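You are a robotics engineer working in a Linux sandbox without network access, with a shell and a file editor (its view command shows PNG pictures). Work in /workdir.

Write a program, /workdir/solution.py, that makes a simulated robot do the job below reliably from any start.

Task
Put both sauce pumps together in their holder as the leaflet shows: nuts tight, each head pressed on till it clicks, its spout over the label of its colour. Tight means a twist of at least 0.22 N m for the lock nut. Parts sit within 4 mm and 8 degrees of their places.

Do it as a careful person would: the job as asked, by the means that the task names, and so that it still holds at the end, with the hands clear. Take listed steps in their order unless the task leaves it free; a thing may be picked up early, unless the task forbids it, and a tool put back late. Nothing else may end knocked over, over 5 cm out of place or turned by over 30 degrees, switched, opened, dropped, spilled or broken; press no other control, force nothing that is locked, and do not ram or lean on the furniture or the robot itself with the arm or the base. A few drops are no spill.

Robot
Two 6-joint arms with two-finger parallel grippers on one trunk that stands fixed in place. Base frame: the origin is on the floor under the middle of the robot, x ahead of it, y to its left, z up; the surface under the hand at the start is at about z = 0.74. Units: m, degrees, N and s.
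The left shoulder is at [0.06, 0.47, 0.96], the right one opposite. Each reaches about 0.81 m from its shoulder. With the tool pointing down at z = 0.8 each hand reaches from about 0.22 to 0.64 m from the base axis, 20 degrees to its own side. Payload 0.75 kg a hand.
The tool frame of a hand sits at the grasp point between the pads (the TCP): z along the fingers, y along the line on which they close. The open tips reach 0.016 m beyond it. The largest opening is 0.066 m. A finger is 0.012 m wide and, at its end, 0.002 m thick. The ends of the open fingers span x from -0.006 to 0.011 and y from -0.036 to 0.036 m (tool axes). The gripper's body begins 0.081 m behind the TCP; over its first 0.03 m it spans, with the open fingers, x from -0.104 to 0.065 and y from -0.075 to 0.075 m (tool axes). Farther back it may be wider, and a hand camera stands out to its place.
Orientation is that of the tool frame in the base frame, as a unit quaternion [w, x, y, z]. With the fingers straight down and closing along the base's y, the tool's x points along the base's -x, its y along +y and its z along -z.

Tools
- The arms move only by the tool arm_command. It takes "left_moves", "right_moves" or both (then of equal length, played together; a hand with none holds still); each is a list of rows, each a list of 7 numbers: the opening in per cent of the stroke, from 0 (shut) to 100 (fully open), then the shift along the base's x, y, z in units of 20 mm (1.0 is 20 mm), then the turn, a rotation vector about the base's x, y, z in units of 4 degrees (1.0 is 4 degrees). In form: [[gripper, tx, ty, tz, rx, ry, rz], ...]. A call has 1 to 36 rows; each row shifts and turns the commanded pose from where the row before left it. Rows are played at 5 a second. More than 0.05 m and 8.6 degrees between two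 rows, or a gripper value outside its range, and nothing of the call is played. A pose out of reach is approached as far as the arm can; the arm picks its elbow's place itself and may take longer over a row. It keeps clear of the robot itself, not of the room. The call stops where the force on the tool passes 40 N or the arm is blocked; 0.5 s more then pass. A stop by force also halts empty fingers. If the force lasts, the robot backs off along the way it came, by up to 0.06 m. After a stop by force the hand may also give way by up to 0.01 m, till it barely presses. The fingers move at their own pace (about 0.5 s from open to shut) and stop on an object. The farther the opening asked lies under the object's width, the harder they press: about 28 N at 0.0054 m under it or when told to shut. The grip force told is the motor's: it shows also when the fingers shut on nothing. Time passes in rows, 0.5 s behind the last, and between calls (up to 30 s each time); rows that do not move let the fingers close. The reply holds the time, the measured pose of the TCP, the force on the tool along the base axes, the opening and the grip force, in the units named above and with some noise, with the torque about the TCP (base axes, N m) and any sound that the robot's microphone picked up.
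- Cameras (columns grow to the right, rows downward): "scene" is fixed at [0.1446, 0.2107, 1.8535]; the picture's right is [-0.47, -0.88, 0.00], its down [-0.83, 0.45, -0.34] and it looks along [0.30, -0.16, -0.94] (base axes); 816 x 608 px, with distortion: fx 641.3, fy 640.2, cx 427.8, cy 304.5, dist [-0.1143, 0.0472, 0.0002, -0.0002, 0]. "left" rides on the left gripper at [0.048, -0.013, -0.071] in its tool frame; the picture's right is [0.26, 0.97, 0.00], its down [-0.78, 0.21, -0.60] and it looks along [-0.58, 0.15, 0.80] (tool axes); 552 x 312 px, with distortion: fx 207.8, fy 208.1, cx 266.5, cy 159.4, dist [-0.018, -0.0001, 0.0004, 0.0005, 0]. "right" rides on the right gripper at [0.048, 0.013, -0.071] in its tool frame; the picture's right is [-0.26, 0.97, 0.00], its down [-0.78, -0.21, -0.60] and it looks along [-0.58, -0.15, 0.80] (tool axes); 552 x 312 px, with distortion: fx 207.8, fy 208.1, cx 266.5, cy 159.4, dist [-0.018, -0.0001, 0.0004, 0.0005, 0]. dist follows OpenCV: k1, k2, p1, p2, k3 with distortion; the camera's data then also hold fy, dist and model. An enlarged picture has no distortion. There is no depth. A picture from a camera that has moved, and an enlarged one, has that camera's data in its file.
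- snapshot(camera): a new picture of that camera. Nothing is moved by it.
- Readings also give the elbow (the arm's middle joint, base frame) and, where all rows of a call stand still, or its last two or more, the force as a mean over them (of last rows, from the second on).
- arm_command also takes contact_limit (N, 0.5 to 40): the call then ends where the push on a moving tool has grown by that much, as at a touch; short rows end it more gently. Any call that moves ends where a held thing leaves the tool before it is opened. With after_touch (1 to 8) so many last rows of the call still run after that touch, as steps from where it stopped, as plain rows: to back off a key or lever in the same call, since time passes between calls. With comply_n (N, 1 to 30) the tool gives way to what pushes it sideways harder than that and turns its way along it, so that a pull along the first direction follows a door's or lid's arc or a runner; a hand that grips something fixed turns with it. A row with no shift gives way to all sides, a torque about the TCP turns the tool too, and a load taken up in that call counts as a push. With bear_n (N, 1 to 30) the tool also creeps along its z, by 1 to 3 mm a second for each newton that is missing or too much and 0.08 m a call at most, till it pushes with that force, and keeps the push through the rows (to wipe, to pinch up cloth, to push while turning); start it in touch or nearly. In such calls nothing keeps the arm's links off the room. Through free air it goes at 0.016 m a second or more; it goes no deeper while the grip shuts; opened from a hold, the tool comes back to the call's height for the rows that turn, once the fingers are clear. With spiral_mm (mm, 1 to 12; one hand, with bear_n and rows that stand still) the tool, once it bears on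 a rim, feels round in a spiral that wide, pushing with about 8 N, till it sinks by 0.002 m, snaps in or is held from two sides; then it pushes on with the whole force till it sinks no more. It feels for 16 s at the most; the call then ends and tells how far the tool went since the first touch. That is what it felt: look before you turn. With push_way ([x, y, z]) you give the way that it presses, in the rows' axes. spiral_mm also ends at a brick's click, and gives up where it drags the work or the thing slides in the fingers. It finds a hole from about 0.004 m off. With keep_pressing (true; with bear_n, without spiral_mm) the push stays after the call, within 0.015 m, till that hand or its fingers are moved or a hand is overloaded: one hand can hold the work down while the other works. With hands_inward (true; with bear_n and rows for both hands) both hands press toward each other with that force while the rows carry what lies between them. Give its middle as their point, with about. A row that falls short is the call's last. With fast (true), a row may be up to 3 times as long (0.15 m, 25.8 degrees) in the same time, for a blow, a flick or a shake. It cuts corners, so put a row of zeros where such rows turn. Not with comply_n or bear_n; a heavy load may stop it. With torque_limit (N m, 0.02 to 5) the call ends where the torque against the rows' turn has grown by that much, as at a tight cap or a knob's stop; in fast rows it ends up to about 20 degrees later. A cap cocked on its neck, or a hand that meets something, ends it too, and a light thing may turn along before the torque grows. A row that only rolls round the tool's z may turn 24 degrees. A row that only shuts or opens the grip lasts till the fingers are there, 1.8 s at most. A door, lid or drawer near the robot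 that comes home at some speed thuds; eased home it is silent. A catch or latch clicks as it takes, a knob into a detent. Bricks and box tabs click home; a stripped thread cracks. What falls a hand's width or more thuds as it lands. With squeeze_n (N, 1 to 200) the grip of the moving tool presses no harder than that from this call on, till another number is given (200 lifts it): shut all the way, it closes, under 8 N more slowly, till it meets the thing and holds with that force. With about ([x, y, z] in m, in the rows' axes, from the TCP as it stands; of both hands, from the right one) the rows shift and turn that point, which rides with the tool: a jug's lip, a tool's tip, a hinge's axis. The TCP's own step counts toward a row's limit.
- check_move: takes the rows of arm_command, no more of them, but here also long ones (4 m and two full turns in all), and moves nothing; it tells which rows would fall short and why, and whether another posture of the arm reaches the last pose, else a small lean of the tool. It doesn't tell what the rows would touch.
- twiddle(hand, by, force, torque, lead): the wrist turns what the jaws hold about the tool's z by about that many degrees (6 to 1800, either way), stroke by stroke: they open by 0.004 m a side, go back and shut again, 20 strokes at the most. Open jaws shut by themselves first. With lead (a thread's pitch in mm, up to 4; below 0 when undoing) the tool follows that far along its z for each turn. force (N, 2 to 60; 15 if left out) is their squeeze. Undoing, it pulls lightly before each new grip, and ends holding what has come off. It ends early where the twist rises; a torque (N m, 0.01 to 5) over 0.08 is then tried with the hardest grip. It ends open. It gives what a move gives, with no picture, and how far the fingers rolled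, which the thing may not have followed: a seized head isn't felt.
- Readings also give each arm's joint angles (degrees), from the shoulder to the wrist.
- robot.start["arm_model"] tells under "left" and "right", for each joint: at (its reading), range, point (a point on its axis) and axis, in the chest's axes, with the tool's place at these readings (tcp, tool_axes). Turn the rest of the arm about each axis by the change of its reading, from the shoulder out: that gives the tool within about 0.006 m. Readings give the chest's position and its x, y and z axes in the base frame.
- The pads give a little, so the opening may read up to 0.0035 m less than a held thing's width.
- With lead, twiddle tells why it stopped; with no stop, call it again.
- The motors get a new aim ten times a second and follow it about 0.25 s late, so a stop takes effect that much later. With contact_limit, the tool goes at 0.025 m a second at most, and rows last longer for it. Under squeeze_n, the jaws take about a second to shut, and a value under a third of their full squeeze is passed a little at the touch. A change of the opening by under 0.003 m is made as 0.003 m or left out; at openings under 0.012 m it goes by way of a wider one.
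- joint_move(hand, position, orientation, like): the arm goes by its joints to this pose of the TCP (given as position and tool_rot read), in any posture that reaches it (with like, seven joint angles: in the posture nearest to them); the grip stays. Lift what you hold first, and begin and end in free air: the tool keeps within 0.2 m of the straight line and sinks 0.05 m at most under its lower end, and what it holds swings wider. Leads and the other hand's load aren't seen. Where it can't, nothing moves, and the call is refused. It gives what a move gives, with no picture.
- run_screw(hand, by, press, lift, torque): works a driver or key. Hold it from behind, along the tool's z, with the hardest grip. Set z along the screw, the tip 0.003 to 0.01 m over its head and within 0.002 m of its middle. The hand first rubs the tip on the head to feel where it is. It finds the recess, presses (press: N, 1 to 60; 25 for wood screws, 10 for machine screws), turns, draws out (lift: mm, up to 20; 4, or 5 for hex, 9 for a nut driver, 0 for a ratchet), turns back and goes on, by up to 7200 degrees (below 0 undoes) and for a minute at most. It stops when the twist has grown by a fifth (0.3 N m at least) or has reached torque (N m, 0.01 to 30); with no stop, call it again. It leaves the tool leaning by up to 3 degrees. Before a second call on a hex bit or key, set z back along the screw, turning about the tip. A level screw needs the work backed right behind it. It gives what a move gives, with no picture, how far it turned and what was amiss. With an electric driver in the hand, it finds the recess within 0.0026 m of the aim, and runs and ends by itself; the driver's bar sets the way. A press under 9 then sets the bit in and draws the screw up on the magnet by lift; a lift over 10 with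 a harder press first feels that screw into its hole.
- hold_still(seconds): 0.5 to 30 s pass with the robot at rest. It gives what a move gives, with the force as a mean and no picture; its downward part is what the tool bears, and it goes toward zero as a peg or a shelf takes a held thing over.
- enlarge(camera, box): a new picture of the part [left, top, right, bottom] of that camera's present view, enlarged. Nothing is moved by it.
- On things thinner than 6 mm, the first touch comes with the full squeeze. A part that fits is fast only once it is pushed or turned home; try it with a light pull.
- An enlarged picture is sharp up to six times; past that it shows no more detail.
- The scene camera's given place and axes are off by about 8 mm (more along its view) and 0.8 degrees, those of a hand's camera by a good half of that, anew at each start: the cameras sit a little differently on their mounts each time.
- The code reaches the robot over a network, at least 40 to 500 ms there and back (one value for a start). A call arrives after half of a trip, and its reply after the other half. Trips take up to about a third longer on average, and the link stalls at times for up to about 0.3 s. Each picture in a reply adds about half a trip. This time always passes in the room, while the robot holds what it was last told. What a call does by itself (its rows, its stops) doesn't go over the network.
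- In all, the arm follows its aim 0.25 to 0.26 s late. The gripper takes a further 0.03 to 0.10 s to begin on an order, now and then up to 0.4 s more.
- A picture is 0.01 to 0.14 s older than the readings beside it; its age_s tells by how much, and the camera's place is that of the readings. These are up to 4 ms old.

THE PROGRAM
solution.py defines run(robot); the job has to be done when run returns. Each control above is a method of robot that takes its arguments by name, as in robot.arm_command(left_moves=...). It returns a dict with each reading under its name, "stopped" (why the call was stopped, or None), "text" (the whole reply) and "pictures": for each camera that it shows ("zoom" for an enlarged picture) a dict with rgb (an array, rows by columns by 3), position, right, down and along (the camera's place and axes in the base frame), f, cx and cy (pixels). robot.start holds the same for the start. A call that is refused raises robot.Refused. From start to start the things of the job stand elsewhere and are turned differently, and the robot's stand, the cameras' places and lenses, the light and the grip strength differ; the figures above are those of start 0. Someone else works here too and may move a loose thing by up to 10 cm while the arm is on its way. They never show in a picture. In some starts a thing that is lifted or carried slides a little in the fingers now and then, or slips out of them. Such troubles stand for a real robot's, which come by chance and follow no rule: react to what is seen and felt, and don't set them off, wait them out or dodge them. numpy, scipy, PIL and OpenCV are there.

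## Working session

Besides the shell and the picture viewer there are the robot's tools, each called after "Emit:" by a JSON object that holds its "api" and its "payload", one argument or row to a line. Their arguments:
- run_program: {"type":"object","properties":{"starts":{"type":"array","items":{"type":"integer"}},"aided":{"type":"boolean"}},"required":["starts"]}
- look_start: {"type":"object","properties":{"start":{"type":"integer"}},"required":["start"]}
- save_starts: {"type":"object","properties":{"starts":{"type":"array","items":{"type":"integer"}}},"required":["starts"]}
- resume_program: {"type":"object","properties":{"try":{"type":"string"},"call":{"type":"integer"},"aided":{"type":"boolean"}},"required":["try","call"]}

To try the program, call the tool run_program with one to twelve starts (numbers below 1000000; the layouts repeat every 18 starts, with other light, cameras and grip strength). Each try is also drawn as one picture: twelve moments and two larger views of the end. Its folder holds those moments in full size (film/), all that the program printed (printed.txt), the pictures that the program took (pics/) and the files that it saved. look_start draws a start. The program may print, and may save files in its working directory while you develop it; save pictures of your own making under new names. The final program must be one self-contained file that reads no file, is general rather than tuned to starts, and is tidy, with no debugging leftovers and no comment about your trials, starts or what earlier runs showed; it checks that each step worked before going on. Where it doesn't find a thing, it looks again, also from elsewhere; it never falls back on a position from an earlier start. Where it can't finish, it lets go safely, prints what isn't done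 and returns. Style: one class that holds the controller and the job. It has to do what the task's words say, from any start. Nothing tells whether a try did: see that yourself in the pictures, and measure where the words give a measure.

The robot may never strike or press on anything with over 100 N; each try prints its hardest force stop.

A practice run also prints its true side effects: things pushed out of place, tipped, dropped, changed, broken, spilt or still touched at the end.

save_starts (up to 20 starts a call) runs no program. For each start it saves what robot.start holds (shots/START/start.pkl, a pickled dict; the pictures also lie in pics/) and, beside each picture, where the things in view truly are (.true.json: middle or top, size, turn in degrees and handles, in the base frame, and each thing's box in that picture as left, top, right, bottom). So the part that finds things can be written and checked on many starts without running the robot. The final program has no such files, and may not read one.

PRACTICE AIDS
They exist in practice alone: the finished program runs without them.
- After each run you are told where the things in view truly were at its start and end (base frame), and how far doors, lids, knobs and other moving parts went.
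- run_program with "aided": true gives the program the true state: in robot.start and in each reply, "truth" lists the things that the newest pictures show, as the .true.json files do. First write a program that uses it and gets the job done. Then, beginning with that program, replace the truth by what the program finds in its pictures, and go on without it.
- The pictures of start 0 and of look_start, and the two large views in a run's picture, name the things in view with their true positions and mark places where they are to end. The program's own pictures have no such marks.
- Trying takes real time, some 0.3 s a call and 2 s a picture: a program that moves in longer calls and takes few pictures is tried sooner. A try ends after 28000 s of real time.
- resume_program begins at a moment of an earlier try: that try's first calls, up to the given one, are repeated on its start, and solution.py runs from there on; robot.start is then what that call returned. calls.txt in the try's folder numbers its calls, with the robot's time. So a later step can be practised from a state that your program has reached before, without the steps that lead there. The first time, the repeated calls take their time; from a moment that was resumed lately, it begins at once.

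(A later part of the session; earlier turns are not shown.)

```bash
cd /workdir && cat src/d_ctl.py
```

```text
# ---------------------------------------------------------------- how each part is handled

def way(guide, mouth, release, bed, rest, height, depth, gape, widths, play, tilts=(25, 20, 30, 35, 40),
        squeeze=200, grasp=.0012, fit=.001):
    """A part meets its guide at the height mouth, is let go at release and ends at rest on its bed.

    It is gripped at its own height, depth beyond the TCP, and then parts the fingers by widths.
    Once in place it has some play: across, up, in tilt and in spin."""
    return Record(guide=guide, mouth=mouth, travel=mouth - release, bed=bed, rest=rest, height=height, depth=depth,
                  gape=gape, widths=widths, play=np.array(play) * [.001, .001, DEG, DEG], tilts=np.array(tilts) * DEG,
                  squeeze=squeeze, grasp=grasp, fit=fit)


HEAD = way('plunger', .1, .092, 'plunger', .0905, .019, .012, .056, (.031, .041), (.6, 1.5, 2.5, 4), (30, 25, 35, 40), fit=.0007)
WAYS = {
    'jar': way('holder', .095, .012, 'holder', .012, .102, .004, .02, (.0008, .006), (1.1, .2, .15, 1.2),
               (20, 10, 30, 40, 50), grasp=.0015, fit=.0015),
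    'cover': way('jar', .11, .099, 'jar', .101, .023, .01, .06, (.036, .044), (.8, .2, .15, 1)),
    'barrel': way('cover', .031, -.08, 'cover', -.0855, .1215, .008, .056, (.036, .043), (.5, .3, .2, 0),
                  (25, 20, 30, 35, 40, 45)),
    'ball': way('barrel', .126, .126, 'barrel', .003, .008, .0155, .03, (.011, .0175), (.5, .5, 0, 0), (0, 10, 20),
                squeeze=10, grasp=.0006, fit=.0015),
    'spring': way('barrel', .126, .098, 'barrel', .028, .05, .008, .04, (.018, .027), (.5, .5, .3, 0),
                  squeeze=6, grasp=.0008, fit=.0007),
    'plunger': way('barrel', .126, .09, 'barrel', .088, .06, .006, .026, (.006, .012), (.3, 1, 1, 0)),
    'nut': way('plunger', .079, .022, 'cover', .0295, .016, .01, .066, (.046, .054), (.5, .7, .4, 0), fit=.0007),
    'collar': way('plunger', .1, .048, 'plunger', .043, .009, .0145, .04, (.017, .024), (.4, .7, .7, 0),
                  grasp=.0008, fit=.0007),
    'red head': HEAD,
    'yellow head': HEAD,
}
STEPS = ('jar', 'cover', 'barrel', 'ball', 'spring', 'plunger', 'nut', 'collar', 'head')
SEARCH_ORDER = ('jar', 'cover', 'barrel', 'nut', 'ball', 'collar', 'red head', 'yellow head', 'plunger', 'spring')
PITCH, NUT_SEAT, TWIST = .003, .0205, .34
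PRESSES = (4, 8, 12, 15, 18, 21, 24, 26.5, 29, 31, 33, 35)
SPOUT_WAY, SPOUT_ASIDE = -np.pi / 2, 45 * DEG
HOLDER_MIDDLE, SHOVING_FORCE, TRUNK = (0, -.014, 0), 10, .15
FACES = ((0., (-.122, -.014, .045)), (np.pi / 2, (0, -.0615, .045)), (np.pi, (.122, -.014, .045)), (-np.pi / 2, (0, .0615, .045)))
WALLS = ([((x, y, .088), np.pi / 2) for x in (-.1145, 0, .1145) for y in (-.025, 0, .025)]
         + [((x, y, .088), 0.) for x in (-.08, -.06, -.04, .04, .06, .08) for y in (-.054, .054)])

# How far a thing may unexpectedly have moved: across, up, in tilt and in spin.
SLIDE = (.003, .005, 4 * DEG, 3 * DEG)
STILL = (.0005, .0005, 1 * DEG, .5 * DEG)
NUDGE = (.002, .0005, .3 * DEG, 2 * DEG)
STUCK = (.002, .006, 2.5 * DEG, 3 * DEG)

REACH = .598
STRAY = np.square([.0015] * 3 + [.3 * DEG] * 3)
SAGGING = [1, 2, 4]
FINEST_STEP = np.array([.015, .03, .05, .08, .06, .15]) * DEG
PAD = np.array([.002, 0, 0])
WORKTOP = (.22, .72, -.62, .62)
SURVEY = ((.24, .47, 1.03, 0, 0), (.25, .27, 1.03, -15, 0), (.27, .16, 1.02, 60, 5), (.36, .10, 1.02, 55, 18),
          (.40, .16, 1.03, 25, 12), (.44, .30, 1.01, 20, 28), (.42, .38, 1.03, -5, 10), (.36, .22, 1.02, -65, 5))
SURVEY_SHIFTS = (0., .03, -.03)


# ---------------------------------------------------------------- the controller and the job

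class PumpFitter:
    """Sees, moves and does the job. A step that goes wrong raises RuntimeError and is tried again."""

    def __init__(self, robot):
        self.robot = robot
        self.doubt = np.zeros((0, 0))
        self.things, self.pumps, self.done, self.sounds = [], [], [], ''
        self.arms = self.left, self.right = self.new_arm('left', 1), self.new_arm('right', -1)
        self.read(robot.start)

    # ------------------------------------------------------------ what is known, and how well

    def new_slot(self, sigmas):
        first = len(self.doubt)
        self.doubt = block_diag(self.doubt, np.diag(np.square(sigmas)))
        return np.arange(first, len(self.doubt))

    def new_arm(self, name, side):
        start = self.robot.start
        given, picture = start['arm_model'][name], start['pictures'][name]
        chest = pose(start['chest position'], Rotation.from_matrix(np.array(start['chest axes']).T).as_matrix())
        tool = chest @ pose(given['tcp'], Rotation.from_matrix(np.array(given['tool_axes']).T).as_matrix())
        rest, mount = np.array(given['at'])[JOINTS] * DEG, inv(tool) @ camera_pose(picture)
        return Record(kind='arm', name=name, side=side, tool=tool, rest=rest, q=rest, lens=picture, given_mount=mount,
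                      points=apply(chest, np.array(given['point'])[JOINTS]),
                      axes=unit(np.array(given['axis'])[JOINTS] @ chest[:3, :3].T),
                      offsets=np.zeros(6), offset_slot=self.new_slot([2.2 * DEG] * 6),
                      sag=np.zeros(6), sag_slot=self.new_slot([.2 * DEG] * 3),
                      mount=mount, mount_slot=self.new_slot([.003, .003, .008] + [.5 * DEG] * 3),
                      stray=np.eye(4), stray_slot=self.new_slot(np.sqrt(STRAY)),
                      lag=np.zeros(6), width=.066, opening=.066, load=None, taken_at=None)

    def new_thing(self, kind, shape=None):
        """A thing's pose T is taken in the frame of what it is on: an arm, another thing or None for the base."""
        thing = Record(kind=kind, shape=shape or MODELS[kind], T=np.eye(4), on=None, slot=self.new_slot([0] * 6),
                       lost=True, home=None)
        self.things.append(thing)
        return thing

    def reset(self, slot, variances, keep=0.):
        self.doubt[slot] *= keep
        self.doubt[:, slot] *= keep
        self.doubt[slot, slot] += variances

    def suppose(self, thing, T, slack, on=None):
        """Take the thing to be at T, give or take slack, whatever was known of it."""
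        thing.T, thing.on, thing.lost = inv(self.where(on)) @ T, on, False
        self.loosen(thing, slack, 0.)

    def loosen(self, thing, slack, keep=1.):
        across, up, tilt, spin = slack
        self.reset(thing.slot, np.square([across, across, up, tilt, tilt, spin * bool(thing.shape.period)]), keep)

    def jostle(self, pump, keep=.6):
        """The holder may have been nudged, and the parts in it may have moved within their play."""
        self.loosen(self.holder, (.0007, .0001, .03 * DEG, .3 * DEG))
        for part in pump.parts.values():
            if part.home is not None:
                if 'head' in part.kind:
                    part.home = pose(part.home[:3, 3], yaw=bearing(part.T[:, 0]))
                part.T = between(part.home, part.T, keep)
                self.loosen(part, np.sqrt(1 - keep ** 2) * WAYS[part.kind].play, keep)

    def forget_stray(self, arm, keep=0.):
        """The part of an arm's error that no constant explains fades as its posture changes."""
        arm.stray = small(keep * gap(arm.stray, np.eye(4)))
        self.reset(arm.stray_slot, (1 - keep ** 2) * STRAY, keep)

    def remember(self):
        return self.doubt.copy(), [(item, dict(vars(item))) for item in (*self.arms, *self.things)]

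    def recall(self, memory):
        self.doubt = memory[0].copy()
        for item, state in memory[1]:
            vars(item).update(state)

    def correct(self, change):
        for arm in self.arms:
            arm.offsets = arm.offsets + change[arm.offset_slot]
            arm.sag = arm.sag + change[arm.sag_slot] @ np.eye(6)[SAGGING]
            arm.mount = arm.mount @ small(change[arm.mount_slot])
            arm.stray = arm.stray @ small(change[arm.stray_slot])
        for thing in self.things:
            thing.T = thing.T @ small(change[thing.slot])

    def bias(self, arm, q):
        return arm.offsets + arm.sag * loads(arm, q)

    def tool(self, arm, q=None):
        """Where the tool truly is."""
        q = arm.q if q is None else q
        return chain(arm, q + self.bias(arm, q))[0] @ arm.stray

    def where(self, item):
        if item is None:
            return np.eye(4)
        return self.tool(item) if item.kind == 'arm' else self.where(item.on) @ item.T

    def tool_sway(self, arm, q, pivot):
        """How the tool's pose, taken about pivot, depends on all the unknowns."""
        T, points, axes = chain(arm, q + self.bias(arm, q))
        J = np.zeros((6, len(self.doubt)))
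        J[:, arm.offset_slot] = jacobian(points, axes, pivot)
        J[:, arm.sag_slot] = (J[:, arm.offset_slot] * loads(arm, q))[:, SAGGING]
        J[:, arm.stray_slot] = lever(T, pivot)
        return J

    def seen_sway(self, view, thing, pivot):
        """The same for a thing's pose as the view shows it."""
        J = -self.tool_sway(view.arm, view.q, pivot)
        J[:, view.arm.mount_slot] = -lever(view.T, pivot)
        while thing is not None and thing.kind != 'arm':
            J[:, thing.slot] = lever(self.where(thing), pivot)
            thing = thing.on
        return J if thing is None else J + self.tool_sway(thing, thing.q, pivot)

    # ------------------------------------------------------------ seeing

    def other(self, arm):
        return self.left if arm is self.right else self.right

    def photograph(self, arm, points=None, finest=.00018):
        """A picture by the arm's camera, enlarged round the points if there are any."""
        lens = arm.lens
        size = np.array(lens['rgb'].shape[1::-1], float)
        low, high = np.zeros(2), size
        if points is not None:
            c = apply(inv(self.tool(arm) @ arm.mount), points)
            slope = np.clip(c[:, :2] / np.maximum(c[:, 2:], .01), -1.4, 1.4)
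            uv = lens['f'] * slope * (1 + lens['dist'][0] * norm(slope)[:, None] ** 2) + [lens['cx'], lens['cy']]
            share = max((np.ptp(uv, axis=0) / size).max(), finest * lens['f'] / max(np.median(c[:, 2]), .01), 1 / 6)
            half = size * min(share, 1) / 2
            middle = np.clip((uv.min(0) + uv.max(0)) / 2, half, size - half)
            low, high = middle - half, middle + half
        reply = self.robot.enlarge(camera=arm.name, box=[int(round(v)) for v in (*low, *high)])
        view = new_view(reply['pictures']['zoom'])
        self.moved(arm, solve(arm, view.T @ inv(arm.given_mount), arm.q))
        view.arm, view.q = arm, arm.q
        self.place_view(view)
        for hand in self.arms:
            for corners in finger_hulls(hand.width):
                blank_out(view, apply(self.tool(hand), corners), .0006 if hand is arm else .002)
        return view

    def place_view(self, view):
        view.T = self.tool(view.arm, view.q) @ view.arm.mount
        return view

    def bodies(self, but=()):
        return [(thing.shape, self.where(thing)) for thing in self.things
                if not thing.lost and all(thing is not other for other in but)]

    def measure(self, view, thing):
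        """Fit the thing in the view, within what is known of both."""
        T, eye = self.where(thing), self.place_view(view).T[:3, 3]
        floor = thing.shape.sunk - 1e-6 if thing.on is None else -1.
        P, _ = edges(thing.shape, T, eye, floor=floor)
        if not len(P):
            return None
        others = [(shape, F) for shape, F in self.bodies([thing]) if in_the_way(shape, F, P, eye)]
        P = P[unhidden(P, eye, others)]
        if len(P) < 12:
            return None
        pivot, size, rough = P.mean(0), norm(P - P.mean(0)).max() + .001, thing.shape.rough
        J, ray = self.seen_sway(view, thing, pivot), pivot - eye
        blur = block_diag(np.outer(ray, ray) * (.004 + .7 * rough / size) ** 2 + np.eye(3) * rough ** 2,
                          np.eye(3) * (rough / size + .001) ** 2)
        before = J @ self.doubt @ J.T + blur
        view = softened(view) if thing.shape.wiry else view
        result = fit(view, lambda M: edges(thing.shape, M @ T, eye, others, floor), pivot, before)
        if result is None or result.count < 12 or result.surprise > 5:
            return None
        result.support /= thing.shape.plain
        result.J, result.before, result.merit = J, before, result.support - .006 * result.surprise ** 2
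        return result

    def sight(self, view, thing, loose=None, slack=None):
        """Fit the thing in the view and learn from a good fit. Gives the share of its edges that show.

        Where the fit is doubtful, try also whether the thing loose has moved by as much as slack."""
        result = self.measure(view, thing)
        if loose is not None and (result is None or result.merit < .88):
            known = self.doubt.copy()
            self.loosen(loose, slack)
            if thing.on is not view.arm:
                self.reset(view.arm.stray_slot, 2 * STRAY, 1.)
            moved = self.measure(view, thing)
            if moved and moved.count >= 20 and moved.merit > max(result.merit + .05 if result else 0, SEEN):
                log('      moved', thing.kind, result and (round(float(result.support), 2), round(float(result.surprise), 1)))
                result = moved
            else:
                self.doubt = known
        self.last_fit = result
        if result is None:
            return 0.
        if result.support >= SEEN:
            gain = np.linalg.solve(result.before, result.J @ self.doubt).T
            self.correct(gain @ result.step)
            self.doubt -= gain @ (result.before - result.spread) @ gain.T
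        return result.support

    def look(self, arm, things, points=None, slack=None):
        """Take a picture of the things and fit them. Gives for each the share of it seen, or 0 if too little.

        With slack, the last of them may be that far from where it is thought to be."""
        if points is None:
            points = np.concatenate([self.points_of(thing) for thing in things])
        view = self.view = self.photograph(arm, widened(points, .012))
        seen = []
        for thing in things:
            if slack is not None and thing is things[-1]:
                doubt = thing, slack
            elif thing.on is not None and thing.on.kind == 'arm':
                doubt = thing, SLIDE if thing.on is arm or thing.kind == 'spring' else STILL
            else:
                doubt = thing if thing.on is None else self.holder, NUDGE
            before = self.where(thing)  # log
            support = self.sight(view, thing, *doubt)
            seen.append(support * (support >= SEEN))
            log_look(self, arm, thing, before)
        save(self, view)
        return seen

    def points_of(self, thing):
        return apply(self.where(thing), shape_points(thing.shape))

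    def find_mount(self, arm):
        """Learn where the camera sits from the outline of its own fingers."""
        fingers = self.new_thing('fingers', fingers_model(arm.width))
        fingers.on = arm
        for points in (None, self.points_of(fingers)):
            view = self.photograph(arm, points)
            view.blind = bordered(0 * view.blind)
            level = np.percentile(view.image.max(2), 75)
            view.image = np.minimum(view.image, .5 * level) * 200 / level
            self.sight(view, fingers)
        self.things.pop()

    # ------------------------------------------------------------ moving

    def moved(self, arm, q):
        self.forget_stray(arm, np.exp(-norm((q - arm.q)[:5]) / (50 * DEG)))
        arm.lag, arm.q = arm.lag - (q - arm.q), q

    def read(self, reply):
        """Take in a reply. Position, orientation and joint angles are each rounded, so use all three."""
        weights = np.r_[[1 / .00005] * 3, [1 / (.035 * DEG)] * 9]
        for arm in self.arms:
            w, *xyz = reply[arm.name + '_tool_rot']
            T = pose(reply[arm.name + '_position'], Rotation.from_quat([*xyz, w]).as_matrix())
            q = np.array(reply[arm.name + '_joint angles'])[JOINTS] * DEG
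            F, points, axes = chain(arm, q)
            J = np.r_[jacobian(points, axes, F[:3, 3]), np.eye(6)] * weights[:, None]
            self.moved(arm, q + np.linalg.lstsq(J, np.r_[gap(T, F), np.zeros(6)] * weights, rcond=None)[0])
            arm.width = reply[arm.name + '_grip_width']
        lines = reply.get('text', '').splitlines()
        self.stop = reply.get('stopped') or ' '.join(text for text in lines if 'would meet' in text)
        self.twist = {arm.name: reply[arm.name + '_wrist_torque'][2] for arm in self.arms}
        self.sounds += ' '.join(text for text in lines if text.startswith('heard'))
        log_reply(self, reply)

    def joints_for(self, arm, G, q):
        """The readings at which the tool is truly at G."""
        true = solve(arm, G @ inv(arm.stray), q + self.bias(arm, q))
        return true - self.bias(arm, true - self.bias(arm, q))

    def play(self, arm, aims, rest=1, **options):
        """Lead the arm's command through the joint angles aims."""
        rows, last = [], command(arm, arm.q + arm.lag)
        grip = float(np.clip(arm.opening / .066 * 100, 0, 100))
        for q in aims:
            T = command(arm, q)
            step, last = gap(T, last), T
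            n = int(max(norm(step[:3]) / .048, norm(step[3:]) / (8.3 * DEG))) + 1
            rows += [[grip, *(step[:3] / .02 / n).tolist(), *(step[3:] / (4 * DEG) / n).tolist()]] * n
        rows += [[grip, 0, 0, 0, 0, 0, 0]] * rest
        if len(aims):
            arm.lag = aims[-1] - arm.q
        for first in range(0, len(rows), 36):
            self.read(self.robot.arm_command(**{arm.name + '_moves': rows[first:first + 36]}, **options))
            if self.stop:
                arm.lag = np.zeros(6)
                break
        part = arm.load
        if part is not None and arm.width < WAYS[part.kind].widths[0]:
            part.T, part.on, part.lost, arm.load = self.where(part), None, True, None
            raise RuntimeError(f'the {part.kind} slipped out of the fingers')

    def path_to(self, arm, goal, q, pace, least=4):
        """Joint angles along the straight way from q to the true tool pose goal, easing in and out."""
        T, path = self.tool(arm, q), [q]
        miss = gap(goal, T)
        for s in eased(max(least, int(1.5 * max(norm(miss[:3]), norm(miss[3:]) * .3) / pace) + 1)):
            path.append(self.joints_for(arm, between(T, goal, s), path[-1]))
        return path[1:]

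    def follow(self, arm, path, trust=1., resume=2, **options):
        """Take the joints along the path, going on where a held thing has only slid in the fingers.

        A joint moves only when its command leads it by its friction band, so the command is given
        that lead on the way and loses it at the end. What the joints then fall short by is put
        down to the lead, as far as trust says; it has to be 0 where something may be touched."""
        path = np.array([arm.q, *path])
        path = np.where(abs(path - arm.q).max(0) > FINEST_STEP, path, arm.q)
        aims, lead = [], arm.lag
        for before, q in zip(path, path[1:]):
            sense = np.sign(q - before) * (abs(q - before) > 1e-6)
            new = np.where(sense != 0, sense * friction(arm, q), lead)
            if norm(new - lead) > DEG and norm(q - before) < 2 * DEG:
                aims.append(before + new)
            lead = new
            aims.append(q + lead)
        self.play(arm, aims + [q + lead, q + lead, q], rest=0, **options)
        arm.lag = arm.lag * (1 - trust * (abs(path - path[0]).max(0) > 0))
        if 'left the tool' in self.stop and resume:
            self.play(arm, [], rest=2)
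            self.follow(arm, path[norm(path - arm.q).argmin():], trust, resume - 1, **options)

    def glide(self, arm, *goals, pace=.04, **options):
        """Go straight from one true tool pose to the next."""
        path = [arm.q]
        for goal in goals:
            path += self.path_to(arm, goal, path[-1], pace)
        self.follow(arm, path[1:], **options)

    def approach(self, arm, G, height=.005, **options):
        """Come down to G with each joint from the same side as ever, so that its errors repeat."""
        q = self.joints_for(arm, G, arm.q)
        high = self.joints_for(arm, raised(G, height), q)
        sense = np.where(abs(q - high) > 10 * DEG * height, np.sign(q - high), 1)
        back = high - sense * .3 * DEG
        high = np.where(sense * (q - high) < 0, q, high)
        path = [arm.q + (back - arm.q) * s for s in (.3, .8, 1)] + [back + (high - back) * s for s in (.5, 1)]
        self.follow(arm, path + [high + (q - high) * s for s in (.35, .7, .9, 1)], **options)

    def settle_at(self, arm, goal, across, up, tip=np.eye(4)):
        """Bring the tool to goal() till its point tip is off by less than so much across and up."""
        for tries in range(7):
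            miss = gap(goal() @ tip, self.tool(arm) @ tip)
            if max(norm(miss[:2]) / across, abs(miss[2]) / up, norm(miss[3:]) / DEG) < 1 + .15 * max(tries - 3, 0):
                break
            self.approach(arm, goal(), trust=max(.8 - .2 * tries, .4))

    def bear(self, arm, q, force, point):
        """Command the soft joints so far beyond q that the tool, held there, pushes at point with force."""
        _, points, axes = chain(arm, q + self.bias(arm, q))
        first, last = arm.q + arm.lag, q + force @ jacobian(points, axes, point)[:3] / STIFFNESS
        self.play(arm, [first + (last - first) * s for s in eased(4 + int(norm(last - first) / (3 * DEG)))], rest=2)

    def set_grip(self, arm, opening, **options):
        """Open or shut the fingers and wait till they rest."""
        arm.opening = opening
        self.play(arm, [], rest=3 + 3 * (options.get('squeeze_n', 200) < 200), **options)
        for _ in range(4 * (opening == 0)):
            before = arm.width
            self.play(arm, [])
            if abs(arm.width - before) < .0004:
                break

    # ------------------------------------------------------------ ways through the room

    def radial(self, arm, point):
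        return bearing(point - arm.points[1])

    def room(self, arm, G, width=None, bodies=None):
        """How near the hand at G, with what it holds, comes to anything."""
        points = [hand_points(round(arm.opening if width is None else width, 3))]
        if arm.load is not None:
            points.append(apply(arm.load.T, shape_points(arm.load.shape)))
        return clearance(apply(G, np.concatenate(points)), self.bodies([arm.load]) if bodies is None else bodies)

    def strain(self, arm, G):
        """A cost that grows as G nears the end of the arm's reach, or twists or straightens its wrist."""
        far, bend = stretch(arm, G), wrist_bend(arm, G)
        twist = wrap(facing(G) - self.radial(arm, G[:3, 3]))
        return ((max(far - .56, .25 - far, 0) / .03) ** 2 + 100 * (far > REACH)
                + (twist / (60 * DEG)) ** 2 + (twist / (85 * DEG)) ** 8
                + (max(.08 - bend[0], 0) / .04) ** 2 + (max(.32 - norm(bend), 0) / .08) ** 2)

    def within_reach(self, arm, G):
        out = apply(G, [0, 0, -.2]) - arm.points[1]
        return pose(-unit(out * [1, 1, 0]) * 1.1 * max(norm(out) - REACH, 0)) @ G

    def travel(self, arm, G):
        """Go to G, over whatever is in the way."""
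        F, bodies = self.tool(arm), self.bodies([arm.load])
        n = 2 + int(norm(gap(G, F) * [1, 1, 1, .2, .2, .2]) / .02)
        wanted = [(s, min(.025, .02 * n * min(s, 1 - s))) for s in np.arange(1, n) / n]
        ends = [F, G]
        for z in np.arange(min(F[2, 3], G[2, 3]), 1.13, .015):
            ends = [self.within_reach(arm, raised(T, max(z - T[2, 3], 0))) for T in (F, G)]
            if all(self.room(arm, between(*ends, s), bodies=bodies) > least for s, least in wanted):
                break
        self.glide(arm, *[T for T, near in zip(ends, (F, G)) if norm(gap(T, near)) > .002], G)
        if self.stop:
            raise RuntimeError(f'the {arm.name} arm was stopped on its way')

    def rise(self, arm, height, **options):
        self.glide(arm, self.within_reach(arm, raised(self.tool(arm), height)), **options)

    def park(self, arm):
        G = aimed((.33, .40 * arm.side, 1.04), 0, 10 * DEG)
        if norm(gap(G, self.tool(arm))[:3]) > .03:
            self.travel(arm, G)

    def watch(self, arm, point, across, slopes=(15, 25, 35), distance=.3):
        """Have the arm's camera look at point, as nearly at right angles to the bearing across as may be."""
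        bodies, options = self.bodies([self.other(arm).load]), []
        for yaw in self.radial(arm, point) + np.arange(-50, 51, 10) * DEG:
            for slope in np.array(slopes) * DEG:
                eye = point + distance * (UP * np.sin(slope) - heading(yaw) * np.cos(slope))
                G = aimed(eye, yaw, 55 * DEG - slope) @ pose(-arm.mount[:3, 3])
                ray = point + UP * .005 + np.outer(np.linspace(.15, .6, 10), eye - point)
                cost = self.strain(arm, G) + 4 * np.cos(yaw - across) ** 2 + slope
                cost += max(.03 - clearance(ray, bodies), 0) / .01 + 100 * (self.room(arm, G, .066, bodies) < .025)
                options.append((cost, G))
        G = best(options)
        if norm(gap(G, self.tool(arm)) * [1, 1, 1, .2, .2, .2]) > .02:
            arm.opening = .066
            self.travel(arm, G)
```

```bash
cd /workdir && cat src/e_job.py && sed -n 1,330p src/e2_job.py
```

```text
    # ------------------------------------------------------------ finding the things

    def survey(self, arms, shift=0.):
        """Pictures of the worktop from many places, all of them shifted by so much."""
        views = []
        for arm in arms:
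            self.park(self.other(arm))
            for x, y, z, yaw, tilt in SURVEY:
                self.travel(arm, aimed((x + shift, (y + shift) * arm.side, z), -(yaw * DEG + 5 * shift) * arm.side, tilt * DEG))
                views.append(self.photograph(arm))
            self.park(arm)
        return views

    def study(self, views, thing):
        """Fit the thing in pictures taken earlier. Gives its supports in those that show it."""
        supports = []
        for view in views:
            if shows(view, project(self.place_view(view), self.points_of(thing))).mean() > .25:
                self.forget_stray(view.arm)
                supports.append(self.sight(view, thing))
                self.forget_stray(view.arm)
        return np.array(supports)

    def find_holder(self, views):
        holder, area = self.holder, (.32, .58, -.11, .15) if self.holder.home is None else (.29, .68, -.2, .19)
        holder.lost = True
        central = sorted(views, key=lambda view: -shows(view, project(view, spots('', .1, .8, 24)[0][1] + (.45, .03, 0))).sum())
        guesses = [(merit, T, view) for view in central[:4] for merit, T in scan([self.place_view(view)], holder.shape, area, TABLE)[:1]]
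        before, options = self.remember(), []
        for _, T, first in sorted(guesses, key=lambda guess: -guess[0]):
            order = sorted(views, key=lambda view: (view.arm is not first.arm, norm(view.q - first.q)))
            for yaw in (0, np.pi):
                self.recall(before)
                self.suppose(holder, T @ pose(yaw=yaw), (.02, .0005, .001, 5 * DEG))
                supports = self.study(order, holder)
                front = matched([self.place_view(view) for view in views], DRIP_TRAY, holder.T, others=self.bodies(), unseen=.4)
                log('holder', supports, front, holder.T[:3, 3] * 1000, bearing(holder.T[:, 0]) / DEG)
                if (supports >= SEEN).sum() >= 2:
                    options.append((-supports.mean() - .7 * front[0], self.remember()))
            if any(cost < -1.15 for cost, _ in options):
                break
        self.recall(best(options) if options else before)

    def find_parts(self, kind, views, area):
        """Look through the views for the lost parts of that kind."""
        lost = [part for part in self.parts[kind] if part.lost]
        shape, outside = MODELS[kind], shape_points(MODELS[kind])
        guesses = scan([self.place_view(view) for view in views], shape, area, TRAY - .001, self.bodies()) if lost else []
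        for part in lost:
            part.shape = shape
            before, options = self.remember(), []
            free = [T for _, T in guesses if clearance(apply(T, outside), self.bodies()) > -.004
                    and clearance(apply(T, (outside + outside.mean(0)) / 2), self.bodies()) > .002]
            for T in free[:5]:
                self.recall(before)
                sure = on_tray(views, shape, T)
                self.suppose(part, raised(T, .001 if sure else -.002), (.004, .0004 if sure else .0025, .2 * DEG, 5 * DEG))
                supports = self.study(sorted(views, key=lambda view: norm(view.T[:3, 3] - T[:3, 3])), part)
                colour = tinted([self.place_view(view) for view in views], shape.spots, part.T)[0]
                score = np.sort(supports)[-4:].sum() / np.clip(len(supports), 2, 4) * min(1, colour / .5)
                log(kind, supports, 'colour %.2f score %.2f' % (colour, score), part.T[:3, 3] * 1000, sure)
                if score > SEEN:
                    options.append((-score - .15 * sure, self.remember()))
                if score > .75 and sure:
                    break
            self.recall(best(options) if options else before)

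    def read_labels(self, views):
        """Tell the pumps by their labels. Where these don't show they are as in the leaflet: red on the left."""
        fronts = [view for view in views if apply(inv(self.holder.T), self.place_view(view).T[:3, 3])[1] < -.1]
        redness = {x: tinted(fronts, [('red', P)], self.holder.T)[0] - tinted(fronts, [('yellow', P)], self.holder.T)[0]
                   for x, P in LABELS.items()}
        log('labels', redness)
        red = .06 if redness[.06] > redness[-.06] + .2 else -.06
        self.pumps = [Record(x=x, colour='red' if x == red else 'yellow', parts={}) for x in LABELS]

    def find_all(self):
        for arm in self.arms:
            self.park(arm)
        for arm in self.arms:
            self.find_mount(arm)
        self.holder = self.new_thing('holder')
        self.parts = {kind: [self.new_thing(kind) for _ in range(1 if 'head' in kind else 2)] for kind in SEARCH_ORDER}
        for shift in SURVEY_SHIFTS:
            views = self.survey(self.arms, shift)
            if self.holder.lost:
                self.find_holder(views)
            for kind in SEARCH_ORDER:
                arm = self.arm_for(kind)
                area = (.26, .65, *sorted((.1 * arm.side, .57 * arm.side)))
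                self.find_parts(kind, [view for view in views if view.arm is arm], WORKTOP if shift else area)
            missing = sorted({thing.kind for thing in self.things if thing.lost})
            if not missing:
                self.holder.home = self.holder.T
                self.read_labels(views)
                return views
        raise RuntimeError('not found: ' + ', '.join(missing))

    def find_again(self, part):
        """Look for a lost part, first round its last place. Tells whether it was found."""
        x, y = part.T[:2, 3]
        near = (x - .13, x + .13, y - .13, y + .13)
        for arms, shift, area in (([self.left if y > 0 else self.right], 0., near), (self.arms, SURVEY_SHIFTS[1], WORKTOP)):
            if part.lost:
                self.find_parts(part.kind, self.survey(arms, shift), area)
        return not part.lost

    def check_holder(self, arm):
        """Have the arm see that the holder is where it is thought to be, or else find it again."""
        self.park(self.other(arm))
        self.watch(arm, self.holder.T[:3, 3] + UP * .1, self.radial(arm, self.holder.T[:3, 3]) + np.pi / 2)
        if self.look(arm, [self.holder], slack=(.008, .0005, .1 * DEG, 4 * DEG))[0]:
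            return
        for shift in SURVEY_SHIFTS:
            self.find_holder(self.survey([arm], shift))
            if not self.holder.lost:
                return
        raise RuntimeError('the holder was not found again')

    # ------------------------------------------------------------ bringing the holder within reach

    def overreach(self, T, limit):
        """How far the pockets of the holder at T lie beyond that distance from the shoulders."""
        pockets = apply(T, [(pump.x, 0, 0) for pump in self.pumps])
        return max(0, *(norm((pockets - arm.points[1])[:, :2]).max() - limit for arm in self.arms))

    def effort(self, arm, G, shift):
        """A cost for shoving the holder by shift from the tool pose G.

        The soft arm's command has to run ahead of it, but neither too far nor into the trunk."""
        cost = self.strain(arm, G) + self.strain(arm, pose(shift) @ G)
        if cost > 20:
            return 100
        q = self.joints_for(arm, pose(shift) @ G, arm.q)
        J = jacobian(*chain(arm, q)[1:], G[:3, 3] + shift)[:3]
        lead = J @ (SHOVING_FORCE * unit(shift) @ J / STIFFNESS)
        rear = apply(G, np.r_[hand_points(0.), [[0, 0, -.2]]])[:, 0].min() + min(shift[0] + lead[0], -.005)
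        return cost + (max(norm(lead) - .05, 0) / .006) ** 2 + (max(TRUNK - rear, 0) / .005) ** 2 + 100 * (q[1] > 66 * DEG)

    def shove(self, arm, shift, lift=0.):
        """Move the hand, and the holder with it, by shift with just the force that this takes."""
        start, way, force, made = self.tool(arm), unit(shift), 2., np.zeros(3)
        for _ in range(40):
            ahead = min(made @ way + .01, norm(shift))
            G = pose(ahead * way) @ start
            self.bear(arm, self.joints_for(arm, G, arm.q), force * way + lift * UP, G[:3, 3])
            made = (self.tool(arm) - start)[:3, 3] * [1, 1, 0]
            force += 80 * (ahead - made @ way)
            log('   shove %.1f' % force, gap(self.tool(arm), start) * S, self.reply[arm.name + '_force'], arm.lag / DEG)
            if made @ way > norm(shift) - .005 or force > 2 * SHOVING_FORCE or self.stop:
                break
        self.bear(arm, arm.q, np.zeros(3), self.tool(arm)[:3, 3])
        return made

    def holder_moved(self, arm, shift):
        self.suppose(self.holder, pose(shift) @ self.holder.T, (.008, .0003, .03 * DEG, 5 * DEG))
        self.look(arm, [self.holder])
        self.check_holder(self.other(arm))

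    def draw_holder_near(self, views):
        """Pull the holder by a wall, no farther than it takes for both arms to reach both pockets."""
        holder = self.holder
        steps = np.arange(-.3, .3, .006)
        grid = np.stack(np.meshgrid(steps, steps, [.006]), -1).reshape(-1, 3) + holder.T[:3, 3]
        trays = grid[tinted([self.place_view(view) for view in views], spots('blue', 0, 0, 1), np.eye(4), grid) > .35]
        taken = np.concatenate([trays, *(self.points_of(thing) for thing in self.things if thing is not holder)])
        steps = np.arange(-.12, .121, .008)
        shifts = np.stack(np.meshgrid(steps, steps, [0.]), -1).reshape(-1, 3)
        for _ in range(3):
            if not self.overreach(holder.T, .692):
                return
            ranked = sorted(shifts, key=lambda shift: norm(shift) + 5 * self.overreach(pose(shift) @ holder.T, .675))
            least = min(.012, clearance(taken, [(holder.shape, holder.T)]))
            shift = next(shift for shift in ranked if self.points_of(holder)[:, 0].min() + shift[0] > .26 or shift[0] > -.001
                         if all(clearance(taken - s * shift, [(holder.shape, holder.T)]) > least - .001 for s in (.5, 1)))
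            if norm(shift) < .01:
                return
            options = []
            for arm in self.arms:
                for point, along in WALLS:
                    for yaw, tilt in product((along, along + np.pi), np.array([25, 35, 45]) * DEG):
                        hold = aimed(point, yaw, tilt, .004)
                        G, lever_arm = holder.T @ hold, holder.T[:3, :3] @ point
                        cost = self.strain(arm, raised(G, .03)) + self.effort(arm, G, shift) + tilt
                        cost += (np.cross(lever_arm, unit(shift))[2] / .015) ** 2 - 20 * lever_arm @ unit(shift)
                        cost += 100 * (self.room(arm, pose(shift) @ G, .05, self.bodies([holder])) < .015)
                        options.append((cost, (arm, hold)))
            arm, hold = best(options)
            log('drag', shift * 1000, arm.name, hold[:3, 3] * 1000, 'least', least, min(o[0] for o in options))
            self.park(self.other(arm))
            arm.opening = .05
            self.travel(arm, raised(holder.T @ hold, .04))
            self.look(arm, [holder])
            self.glide(arm, raised(holder.T @ hold, .006))
            self.settle_at(arm, lambda: holder.T @ hold, .002, .004)
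            self.set_grip(arm, 0, squeeze_n=200)
            made = self.shove(arm, shift, lift=4) if .01 < arm.width < .03 else np.zeros(3)
            self.set_grip(arm, .05)
            self.rise(arm, .06)
            before = holder.T[:3, 3]
            self.holder_moved(arm, made)
            log('dragged', made * 1000, (holder.T[:3, 3] - before) * 1000, gap(holder.T, holder.home) * S)

    def plan_push(self, shift):
        """The arm, its tool pose in the holder's frame and the shift of the push that best makes up for shift.

        The fingertips slide on the holder's sides, so it can only be pushed square to one of them."""
        T, others, options = self.holder.T, self.bodies([self.holder]), [(100, None)]
        for inward, point in FACES:
            way = T[:3, :3] @ heading(inward)
            push = way * (way @ shift)
            for swerve, tilt in product(np.arange(-60, 61, 15) * DEG, np.arange(20, 61, 5) * DEG):
                touch = aimed(point - .008 * heading(inward), inward + swerve, tilt, .0183) @ pose(-PAD)
                hand = apply(T @ touch, hand_points(0.))
                if way @ shift > .015 and clearance(hand, self.bodies()) > .002 and clearance(hand, others) > .012:
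                    cost = (norm(shift - push) / .03) ** 2 + swerve ** 2 + tilt
                    options += [(cost + self.effort(arm, T @ touch, push), (arm, touch, push)) for arm in self.arms]
        if best(options):  # log
            arm, touch, push = best(options)  # log
            log('  touch', arm.name, push * 1000, (T @ touch)[:3, 3] * 1000, facing(T @ touch) / DEG, 180 - lean(touch) / DEG, min(o[0] for o in options), self.effort(arm, T @ touch, push))
        return best(options)

    def way_home(self):
        return (apply(self.holder.home, HOLDER_MIDDLE) - apply(self.holder.T, HOLDER_MIDDLE)) * [1, 1, 0]

    def push_holder_back(self):
        """Push the holder with shut fingers till it stands near where it stood."""
        holder = self.holder
        for _ in range(4):
            log('push back', self.way_home() * 1000)
            plan = norm(self.way_home()) > .043 and self.plan_push(self.way_home())
            if not plan:
                return
            arm, touch, push = plan
            self.check_holder(arm)
            arm.opening = 0
            self.travel(arm, pose(-.008 * unit(push)) @ holder.T @ touch)
            made = self.shove(arm, push + .016 * unit(push)) @ unit(push) - .014
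            self.glide(arm, raised(pose(-.02 * unit(push)) @ self.tool(arm), .02))
            self.set_grip(arm, .066)
            self.holder_moved(arm, max(made, 0) * unit(push))
            log('pushed', made, gap(holder.T, holder.home) * S, truth_of(self, holder))

    # ------------------------------------------------------------ taking a part

    def arm_for(self, kind):
        return self.left if kind in ('jar', 'cover') else self.right

    def grasp(self, kind, yaw, tilt):
        """The tool pose, in a round part's frame, that has the part between the middles of the pads."""
        return aimed(UP * WAYS[kind].height, yaw, tilt, WAYS[kind].depth) @ pose(-PAD)

    def holds(self, kind):
        """Tool poses, in the part's frame, at which it may be taken, each with a cost."""
        way, yaws = WAYS[kind], np.arange(0, 360, 10) * DEG
        if kind == 'jar':
            return [(3 * abs(tilt - way.tilts[0]), pose(yaw=yaw) @ aimed((0, side, way.height), 0, tilt, way.depth))
                    for yaw, side, tilt in product(yaws[::9], (-.0443, .0443), way.tilts)]
        return [(3 * abs(tilt - way.tilts[0]), self.grasp(kind, yaw, tilt))
                for yaw, tilt in product(yaws, way.tilts) if 'head' not in kind or abs(wrap(yaw, np.pi)) < SPOUT_ASIDE]

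    def placing(self, arm, kind, pump, hold, known):
        """The best turn for setting a part in with that hold, after its cost. Costs are kept in known."""
        way, seat, options = WAYS[kind], self.seat(kind, pump), []
        others = self.bodies([arm.load, self.holder, *pump.parts.values()])
        for yaw in np.arange(0, 360, 90 if kind in ('jar', 'cover') else 10) * DEG:
            G = seat @ pose(yaw=yaw) @ hold
            key = tuple(np.round(G[:3] * 500).astype(int).flat)
            if key not in known:
                known[key] = max(self.strain(arm, raised(G, .014)), self.strain(arm, raised(G, -way.travel)))
                if known[key] < 120:
                    near = clearance(apply(raised(G, -way.travel), hand_points(way.gape)), others)
                    known[key] += (max(.02 - near, 0) / .006) ** 2
            left_to_turn = abs(wrap(yaw - SPOUT_WAY)) if 'head' in kind else 0
            options.append((known[key] + min(5 * left_to_turn, .6) + .2 * left_to_turn, yaw))
        return min(options)

    def choose_hold(self, arm, parts, pump, attempt=0):
        """The handiest of the parts and the hold for it. Later attempts lean to other holds."""
        options, known, chance = [], {}, np.random.default_rng(attempt)
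        for part in parts:
            way, others = WAYS[part.kind], self.bodies([part, *(pump.parts.values() if self.over_seat(part, pump) else ())])
            for cost, hold in self.holds(part.kind):
                G = part.T @ hold
                cost += max(self.strain(arm, G), self.strain(arm, raised(G, .04))) + min(attempt, 2) * .4 * chance.random()
                if cost < 20:
                    near = min(self.room(arm, raised(G, up), way.gape, others) for up in (0, .03))
                    cost += (max(.015 - near, 0) / .005) ** 2
                    cost += self.placing(arm, part.kind, pump, hold, known)[0] if part.kind != 'ball' else 8 * lean(-hold)
                    options += [(cost, (part, hold))] * bool(near > .002)
        if not options:
            raise RuntimeError(f'the {parts[0].kind} is out of reach')
        log('  hold cost %.1f tilt %.0f' % (min(o[0] for o in options), 180 - lean(best(options)[1]) / DEG))
        return best(options)

    def over_seat(self, part, pump):
        return norm(gap(self.where(part), self.seat(part.kind, pump))[:2]) < .02

    def confirm(self, arm, part, close=False):
        """See that the part still stands where the hand is going."""
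        memory = self.remember()
        seen = self.look(arm, [part])[0]
        colour = tinted([self.view], part.shape.spots, part.T)[0]
        log('      colour %.2f' % colour)
        if not (seen or colour > .5 if close else seen and colour > .25):
            self.recall(memory)
            part.lost = True
            raise RuntimeError(f'the {part.kind} is not where it was')

    def find_coils(self, arm, spring):
        """From near by a spring shows its wire. Find where that begins."""
        view, options = self.photograph(arm, widened(self.points_of(spring), .012)), []
        for phase in np.arange(16) * np.pi / 8:
            spring.shape = spring_model(phase)
            result = self.measure(view, spring)
            options.append((-result.merit if result else 0, phase))
        log('      coils', np.array([o[0] for o in options]))
        spring.phase = best(options)
        spring.shape = spring_model(spring.phase)

    def pick(self, arm, part, hold, pump):
        way = WAYS[part.kind]

        def goal(height=0.):
            return raised(part.T @ hold, height)
        arm.opening = way.gape
        self.travel(arm, self.within_reach(arm, goal(.04)))
        self.loosen(part, (.002, 0, 0, 2 * DEG))
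        if part.kind == 'spring':
            self.find_coils(arm, part)
        self.confirm(arm, part)
        self.glide(arm, goal(.02), goal(.008))
        self.confirm(arm, part, close=True)
        higher = 0.
        for _ in range(4):
            self.settle_at(arm, lambda: goal(higher), way.grasp, 2 * way.grasp)
            self.set_grip(arm, 0, squeeze_n=way.squeeze)
            log('  shut', arm.width, self.reply[arm.name + '_finger_force'], gap(self.tool(arm), goal()) * S)
            on_its_cup = part.kind == 'ball' and arm.width > way.widths[1]
            if not on_its_cup:
                break
            higher = gap(self.tool(arm), goal())[2] + .0016
            self.set_grip(arm, way.gape)
        if not way.widths[0] < arm.width < way.widths[1]:
            raise RuntimeError(f'the fingers missed the {part.kind}')
        arm.load, arm.taken_at = part, self.tool(arm)
        self.suppose(part, part.T, (.0015, .001, 2 * DEG, 2 * DEG), arm)
        if part.kind == 'spring':
            part.shape = spring_model(part.phase, held=True)
            self.loosen(part, (.0015, 0, 2 * DEG, 0))
        self.lift_clear(arm, pump)
        self.look(arm, [part])
        if part.kind == 'ball':
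            middle, known = apply(part.T, UP * .008), {}
            frames = [pose(middle, aimed(middle, 0, tilt * DEG)[:3, :3].T) @ pose(UP * -.008) for tilt in (25, 30, 35, 40)]
            part.T = best((self.placing(arm, 'ball', pump, inv(T), known)[0] - 3 * lean(T), T) for T in frames)
            self.loosen(part, (.001, .001, 0, 0), 0.)

    def lift_clear(self, arm, pump):
        """Lift the held part straight off its stand, or out of the pump."""
        part = arm.load
        depth = gap(self.seat(part.kind, pump), self.where(part))[2]
        self.rise(arm, max(depth + .018, .005) if self.over_seat(part, pump) else .035, pace=.015)

    # ------------------------------------------------------------ setting it in

    def member(self, name, pump):
        return self.holder if name == 'holder' else pump.parts[name]

    def seat(self, kind, pump, height=0.):
        """The upright pose of a part at that height over the place where it meets its guide."""
        way = WAYS[kind]
        T = self.where(self.member(way.guide, pump)) @ pose((pump.x * (kind == 'jar'), 0, 0))
        top = .1 if way.guide == 'plunger' else way.mouth
        return pose(apply(T, UP * (top + min(height, 0))) + UP * (way.mouth - top + max(height, 0)), yaw=bearing(T[:, 0]))

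    def look_at_joint(self, arm, part, pump, slack=None):
        """Fit the part together with what it goes on. Tells whether its guide was seen, and whether it was."""
        guide, kind = self.member(WAYS[part.kind].guide, pump), part.kind
        below = [pump.parts.get('nut', pump.parts['barrel'])] if guide.kind == 'plunger' else [self.holder] * (kind == 'cover')
        below = [thing for thing in below if thing is not part]
        rim = spots('', .06 if kind in ('jar', 'cover') else .024, -.07 if guide.kind == 'plunger' and below else -.025)[0][1]
        points = np.r_[self.points_of(part), apply(self.seat(kind, pump), rim)]
        points = points[points[:, 2] >= points[-1, 2] - .001 - .07 * (kind in ('nut', 'collar'))]
        if part.on is arm:
            return self.look(arm, [part, *below, guide], points)[::-1][::len(below) + 1]
        return self.look(arm, [*below, guide, part], points, slack)[-2:]

    def bring(self, arm, part, pump, attempt):
        """Carry the held part over its seat. Gives the tool pose as a function of its height over it."""
        yaw = self.placing(arm, part.kind, pump, inv(part.T), {})[1]

        def goal(height):
            return self.seat(part.kind, pump, height) @ pose(yaw=yaw) @ inv(part.T)
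        aside = (0, 0, 30 * DEG, -30 * DEG)[attempt % 4]
        self.watch(self.other(arm), self.seat(part.kind, pump, .01)[:3, 3], facing(goal(0)) + aside)
        self.travel(arm, self.within_reach(arm, goal(.018)))
        return goal

    def line_up(self, arm, part, pump, goal):
        way = WAYS[part.kind]
        self.jostle(pump)
        for _ in range(3):
            self.loosen(part, (.0005, .0007, .5 * DEG, .5 * DEG))
            known = goal(0)
            guide_seen, part_seen = np.any([self.look_at_joint(eye, part, pump) for eye in (arm, self.other(arm))], 0)
            if not guide_seen:
                self.rise(arm, .03)
                self.check_holder(self.other(arm))
            if not (guide_seen and part_seen):
                raise RuntimeError(f'the {part.kind} or the {way.guide} under it could not be seen')
            change = gap(goal(0) @ part.T, known @ part.T)
            self.settle_at(arm, lambda: goal(.005), way.fit, .0025, part.T)
            log('  off', gap(self.tool(arm) @ part.T, goal(.005) @ part.T) * S, 'change', change * S)
            if norm(change[:3]) < 2.5 * way.fit:
                break

    def offset(self, part, pump):
        """How far the part is aside of its way into the pump, and how deep it is in."""
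        T = self.where(part)
        depth = gap(self.seat(part.kind, pump), T)[2]
        return norm(gap(self.seat(part.kind, pump, -depth), T)[:2]), depth

    def enter(self, arm, part, pump, goal):
        """Lower the part in stages, so that it is never pressed hard on a rim."""
        way, soft = WAYS[part.kind], part.kind == 'spring'
        stages = sorted({min(depth, way.travel) for depth in ((.005, .014, 1) if soft else (.009, .025, 1))} - {0})
        for depth in stages:
            if depth == stages[0]:
                self.rise(arm, self.offset(part, pump)[1] - depth, pace=.015, trust=0)
            else:
                self.glide(arm, goal(-depth), pace=.015, trust=0)
            if depth < .02:
                self.loosen(part, (.0007, .001, 1 * DEG, .5 * DEG))
                self.look_at_joint(self.other(arm), part, pump)
            elif self.offset(part, pump)[1] < depth - .006:
                arm.lag = arm.lag / 2
                self.glide(arm, goal(-depth), pace=.015, trust=0)
            aside, reached = self.offset(part, pump)
            log('  enter %.0f' % (1000 * depth), gap(self.where(part), self.seat(part.kind, pump)) * S, self.reply[arm.name + '_force'])
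            least = max(depth - .012, -.001 if 'head' in part.kind else .001 if soft else .002)
            if reached < least or soft and depth < .02 and aside > .0028:
                raise RuntimeError(f'the {part.kind} caught on the {way.guide}')

    def press_on(self, arm, head, pump, goal):
        """Push the held head straight down on its stem, harder and harder, till it clicks."""
        self.sounds, trim = '', np.zeros(6)
```

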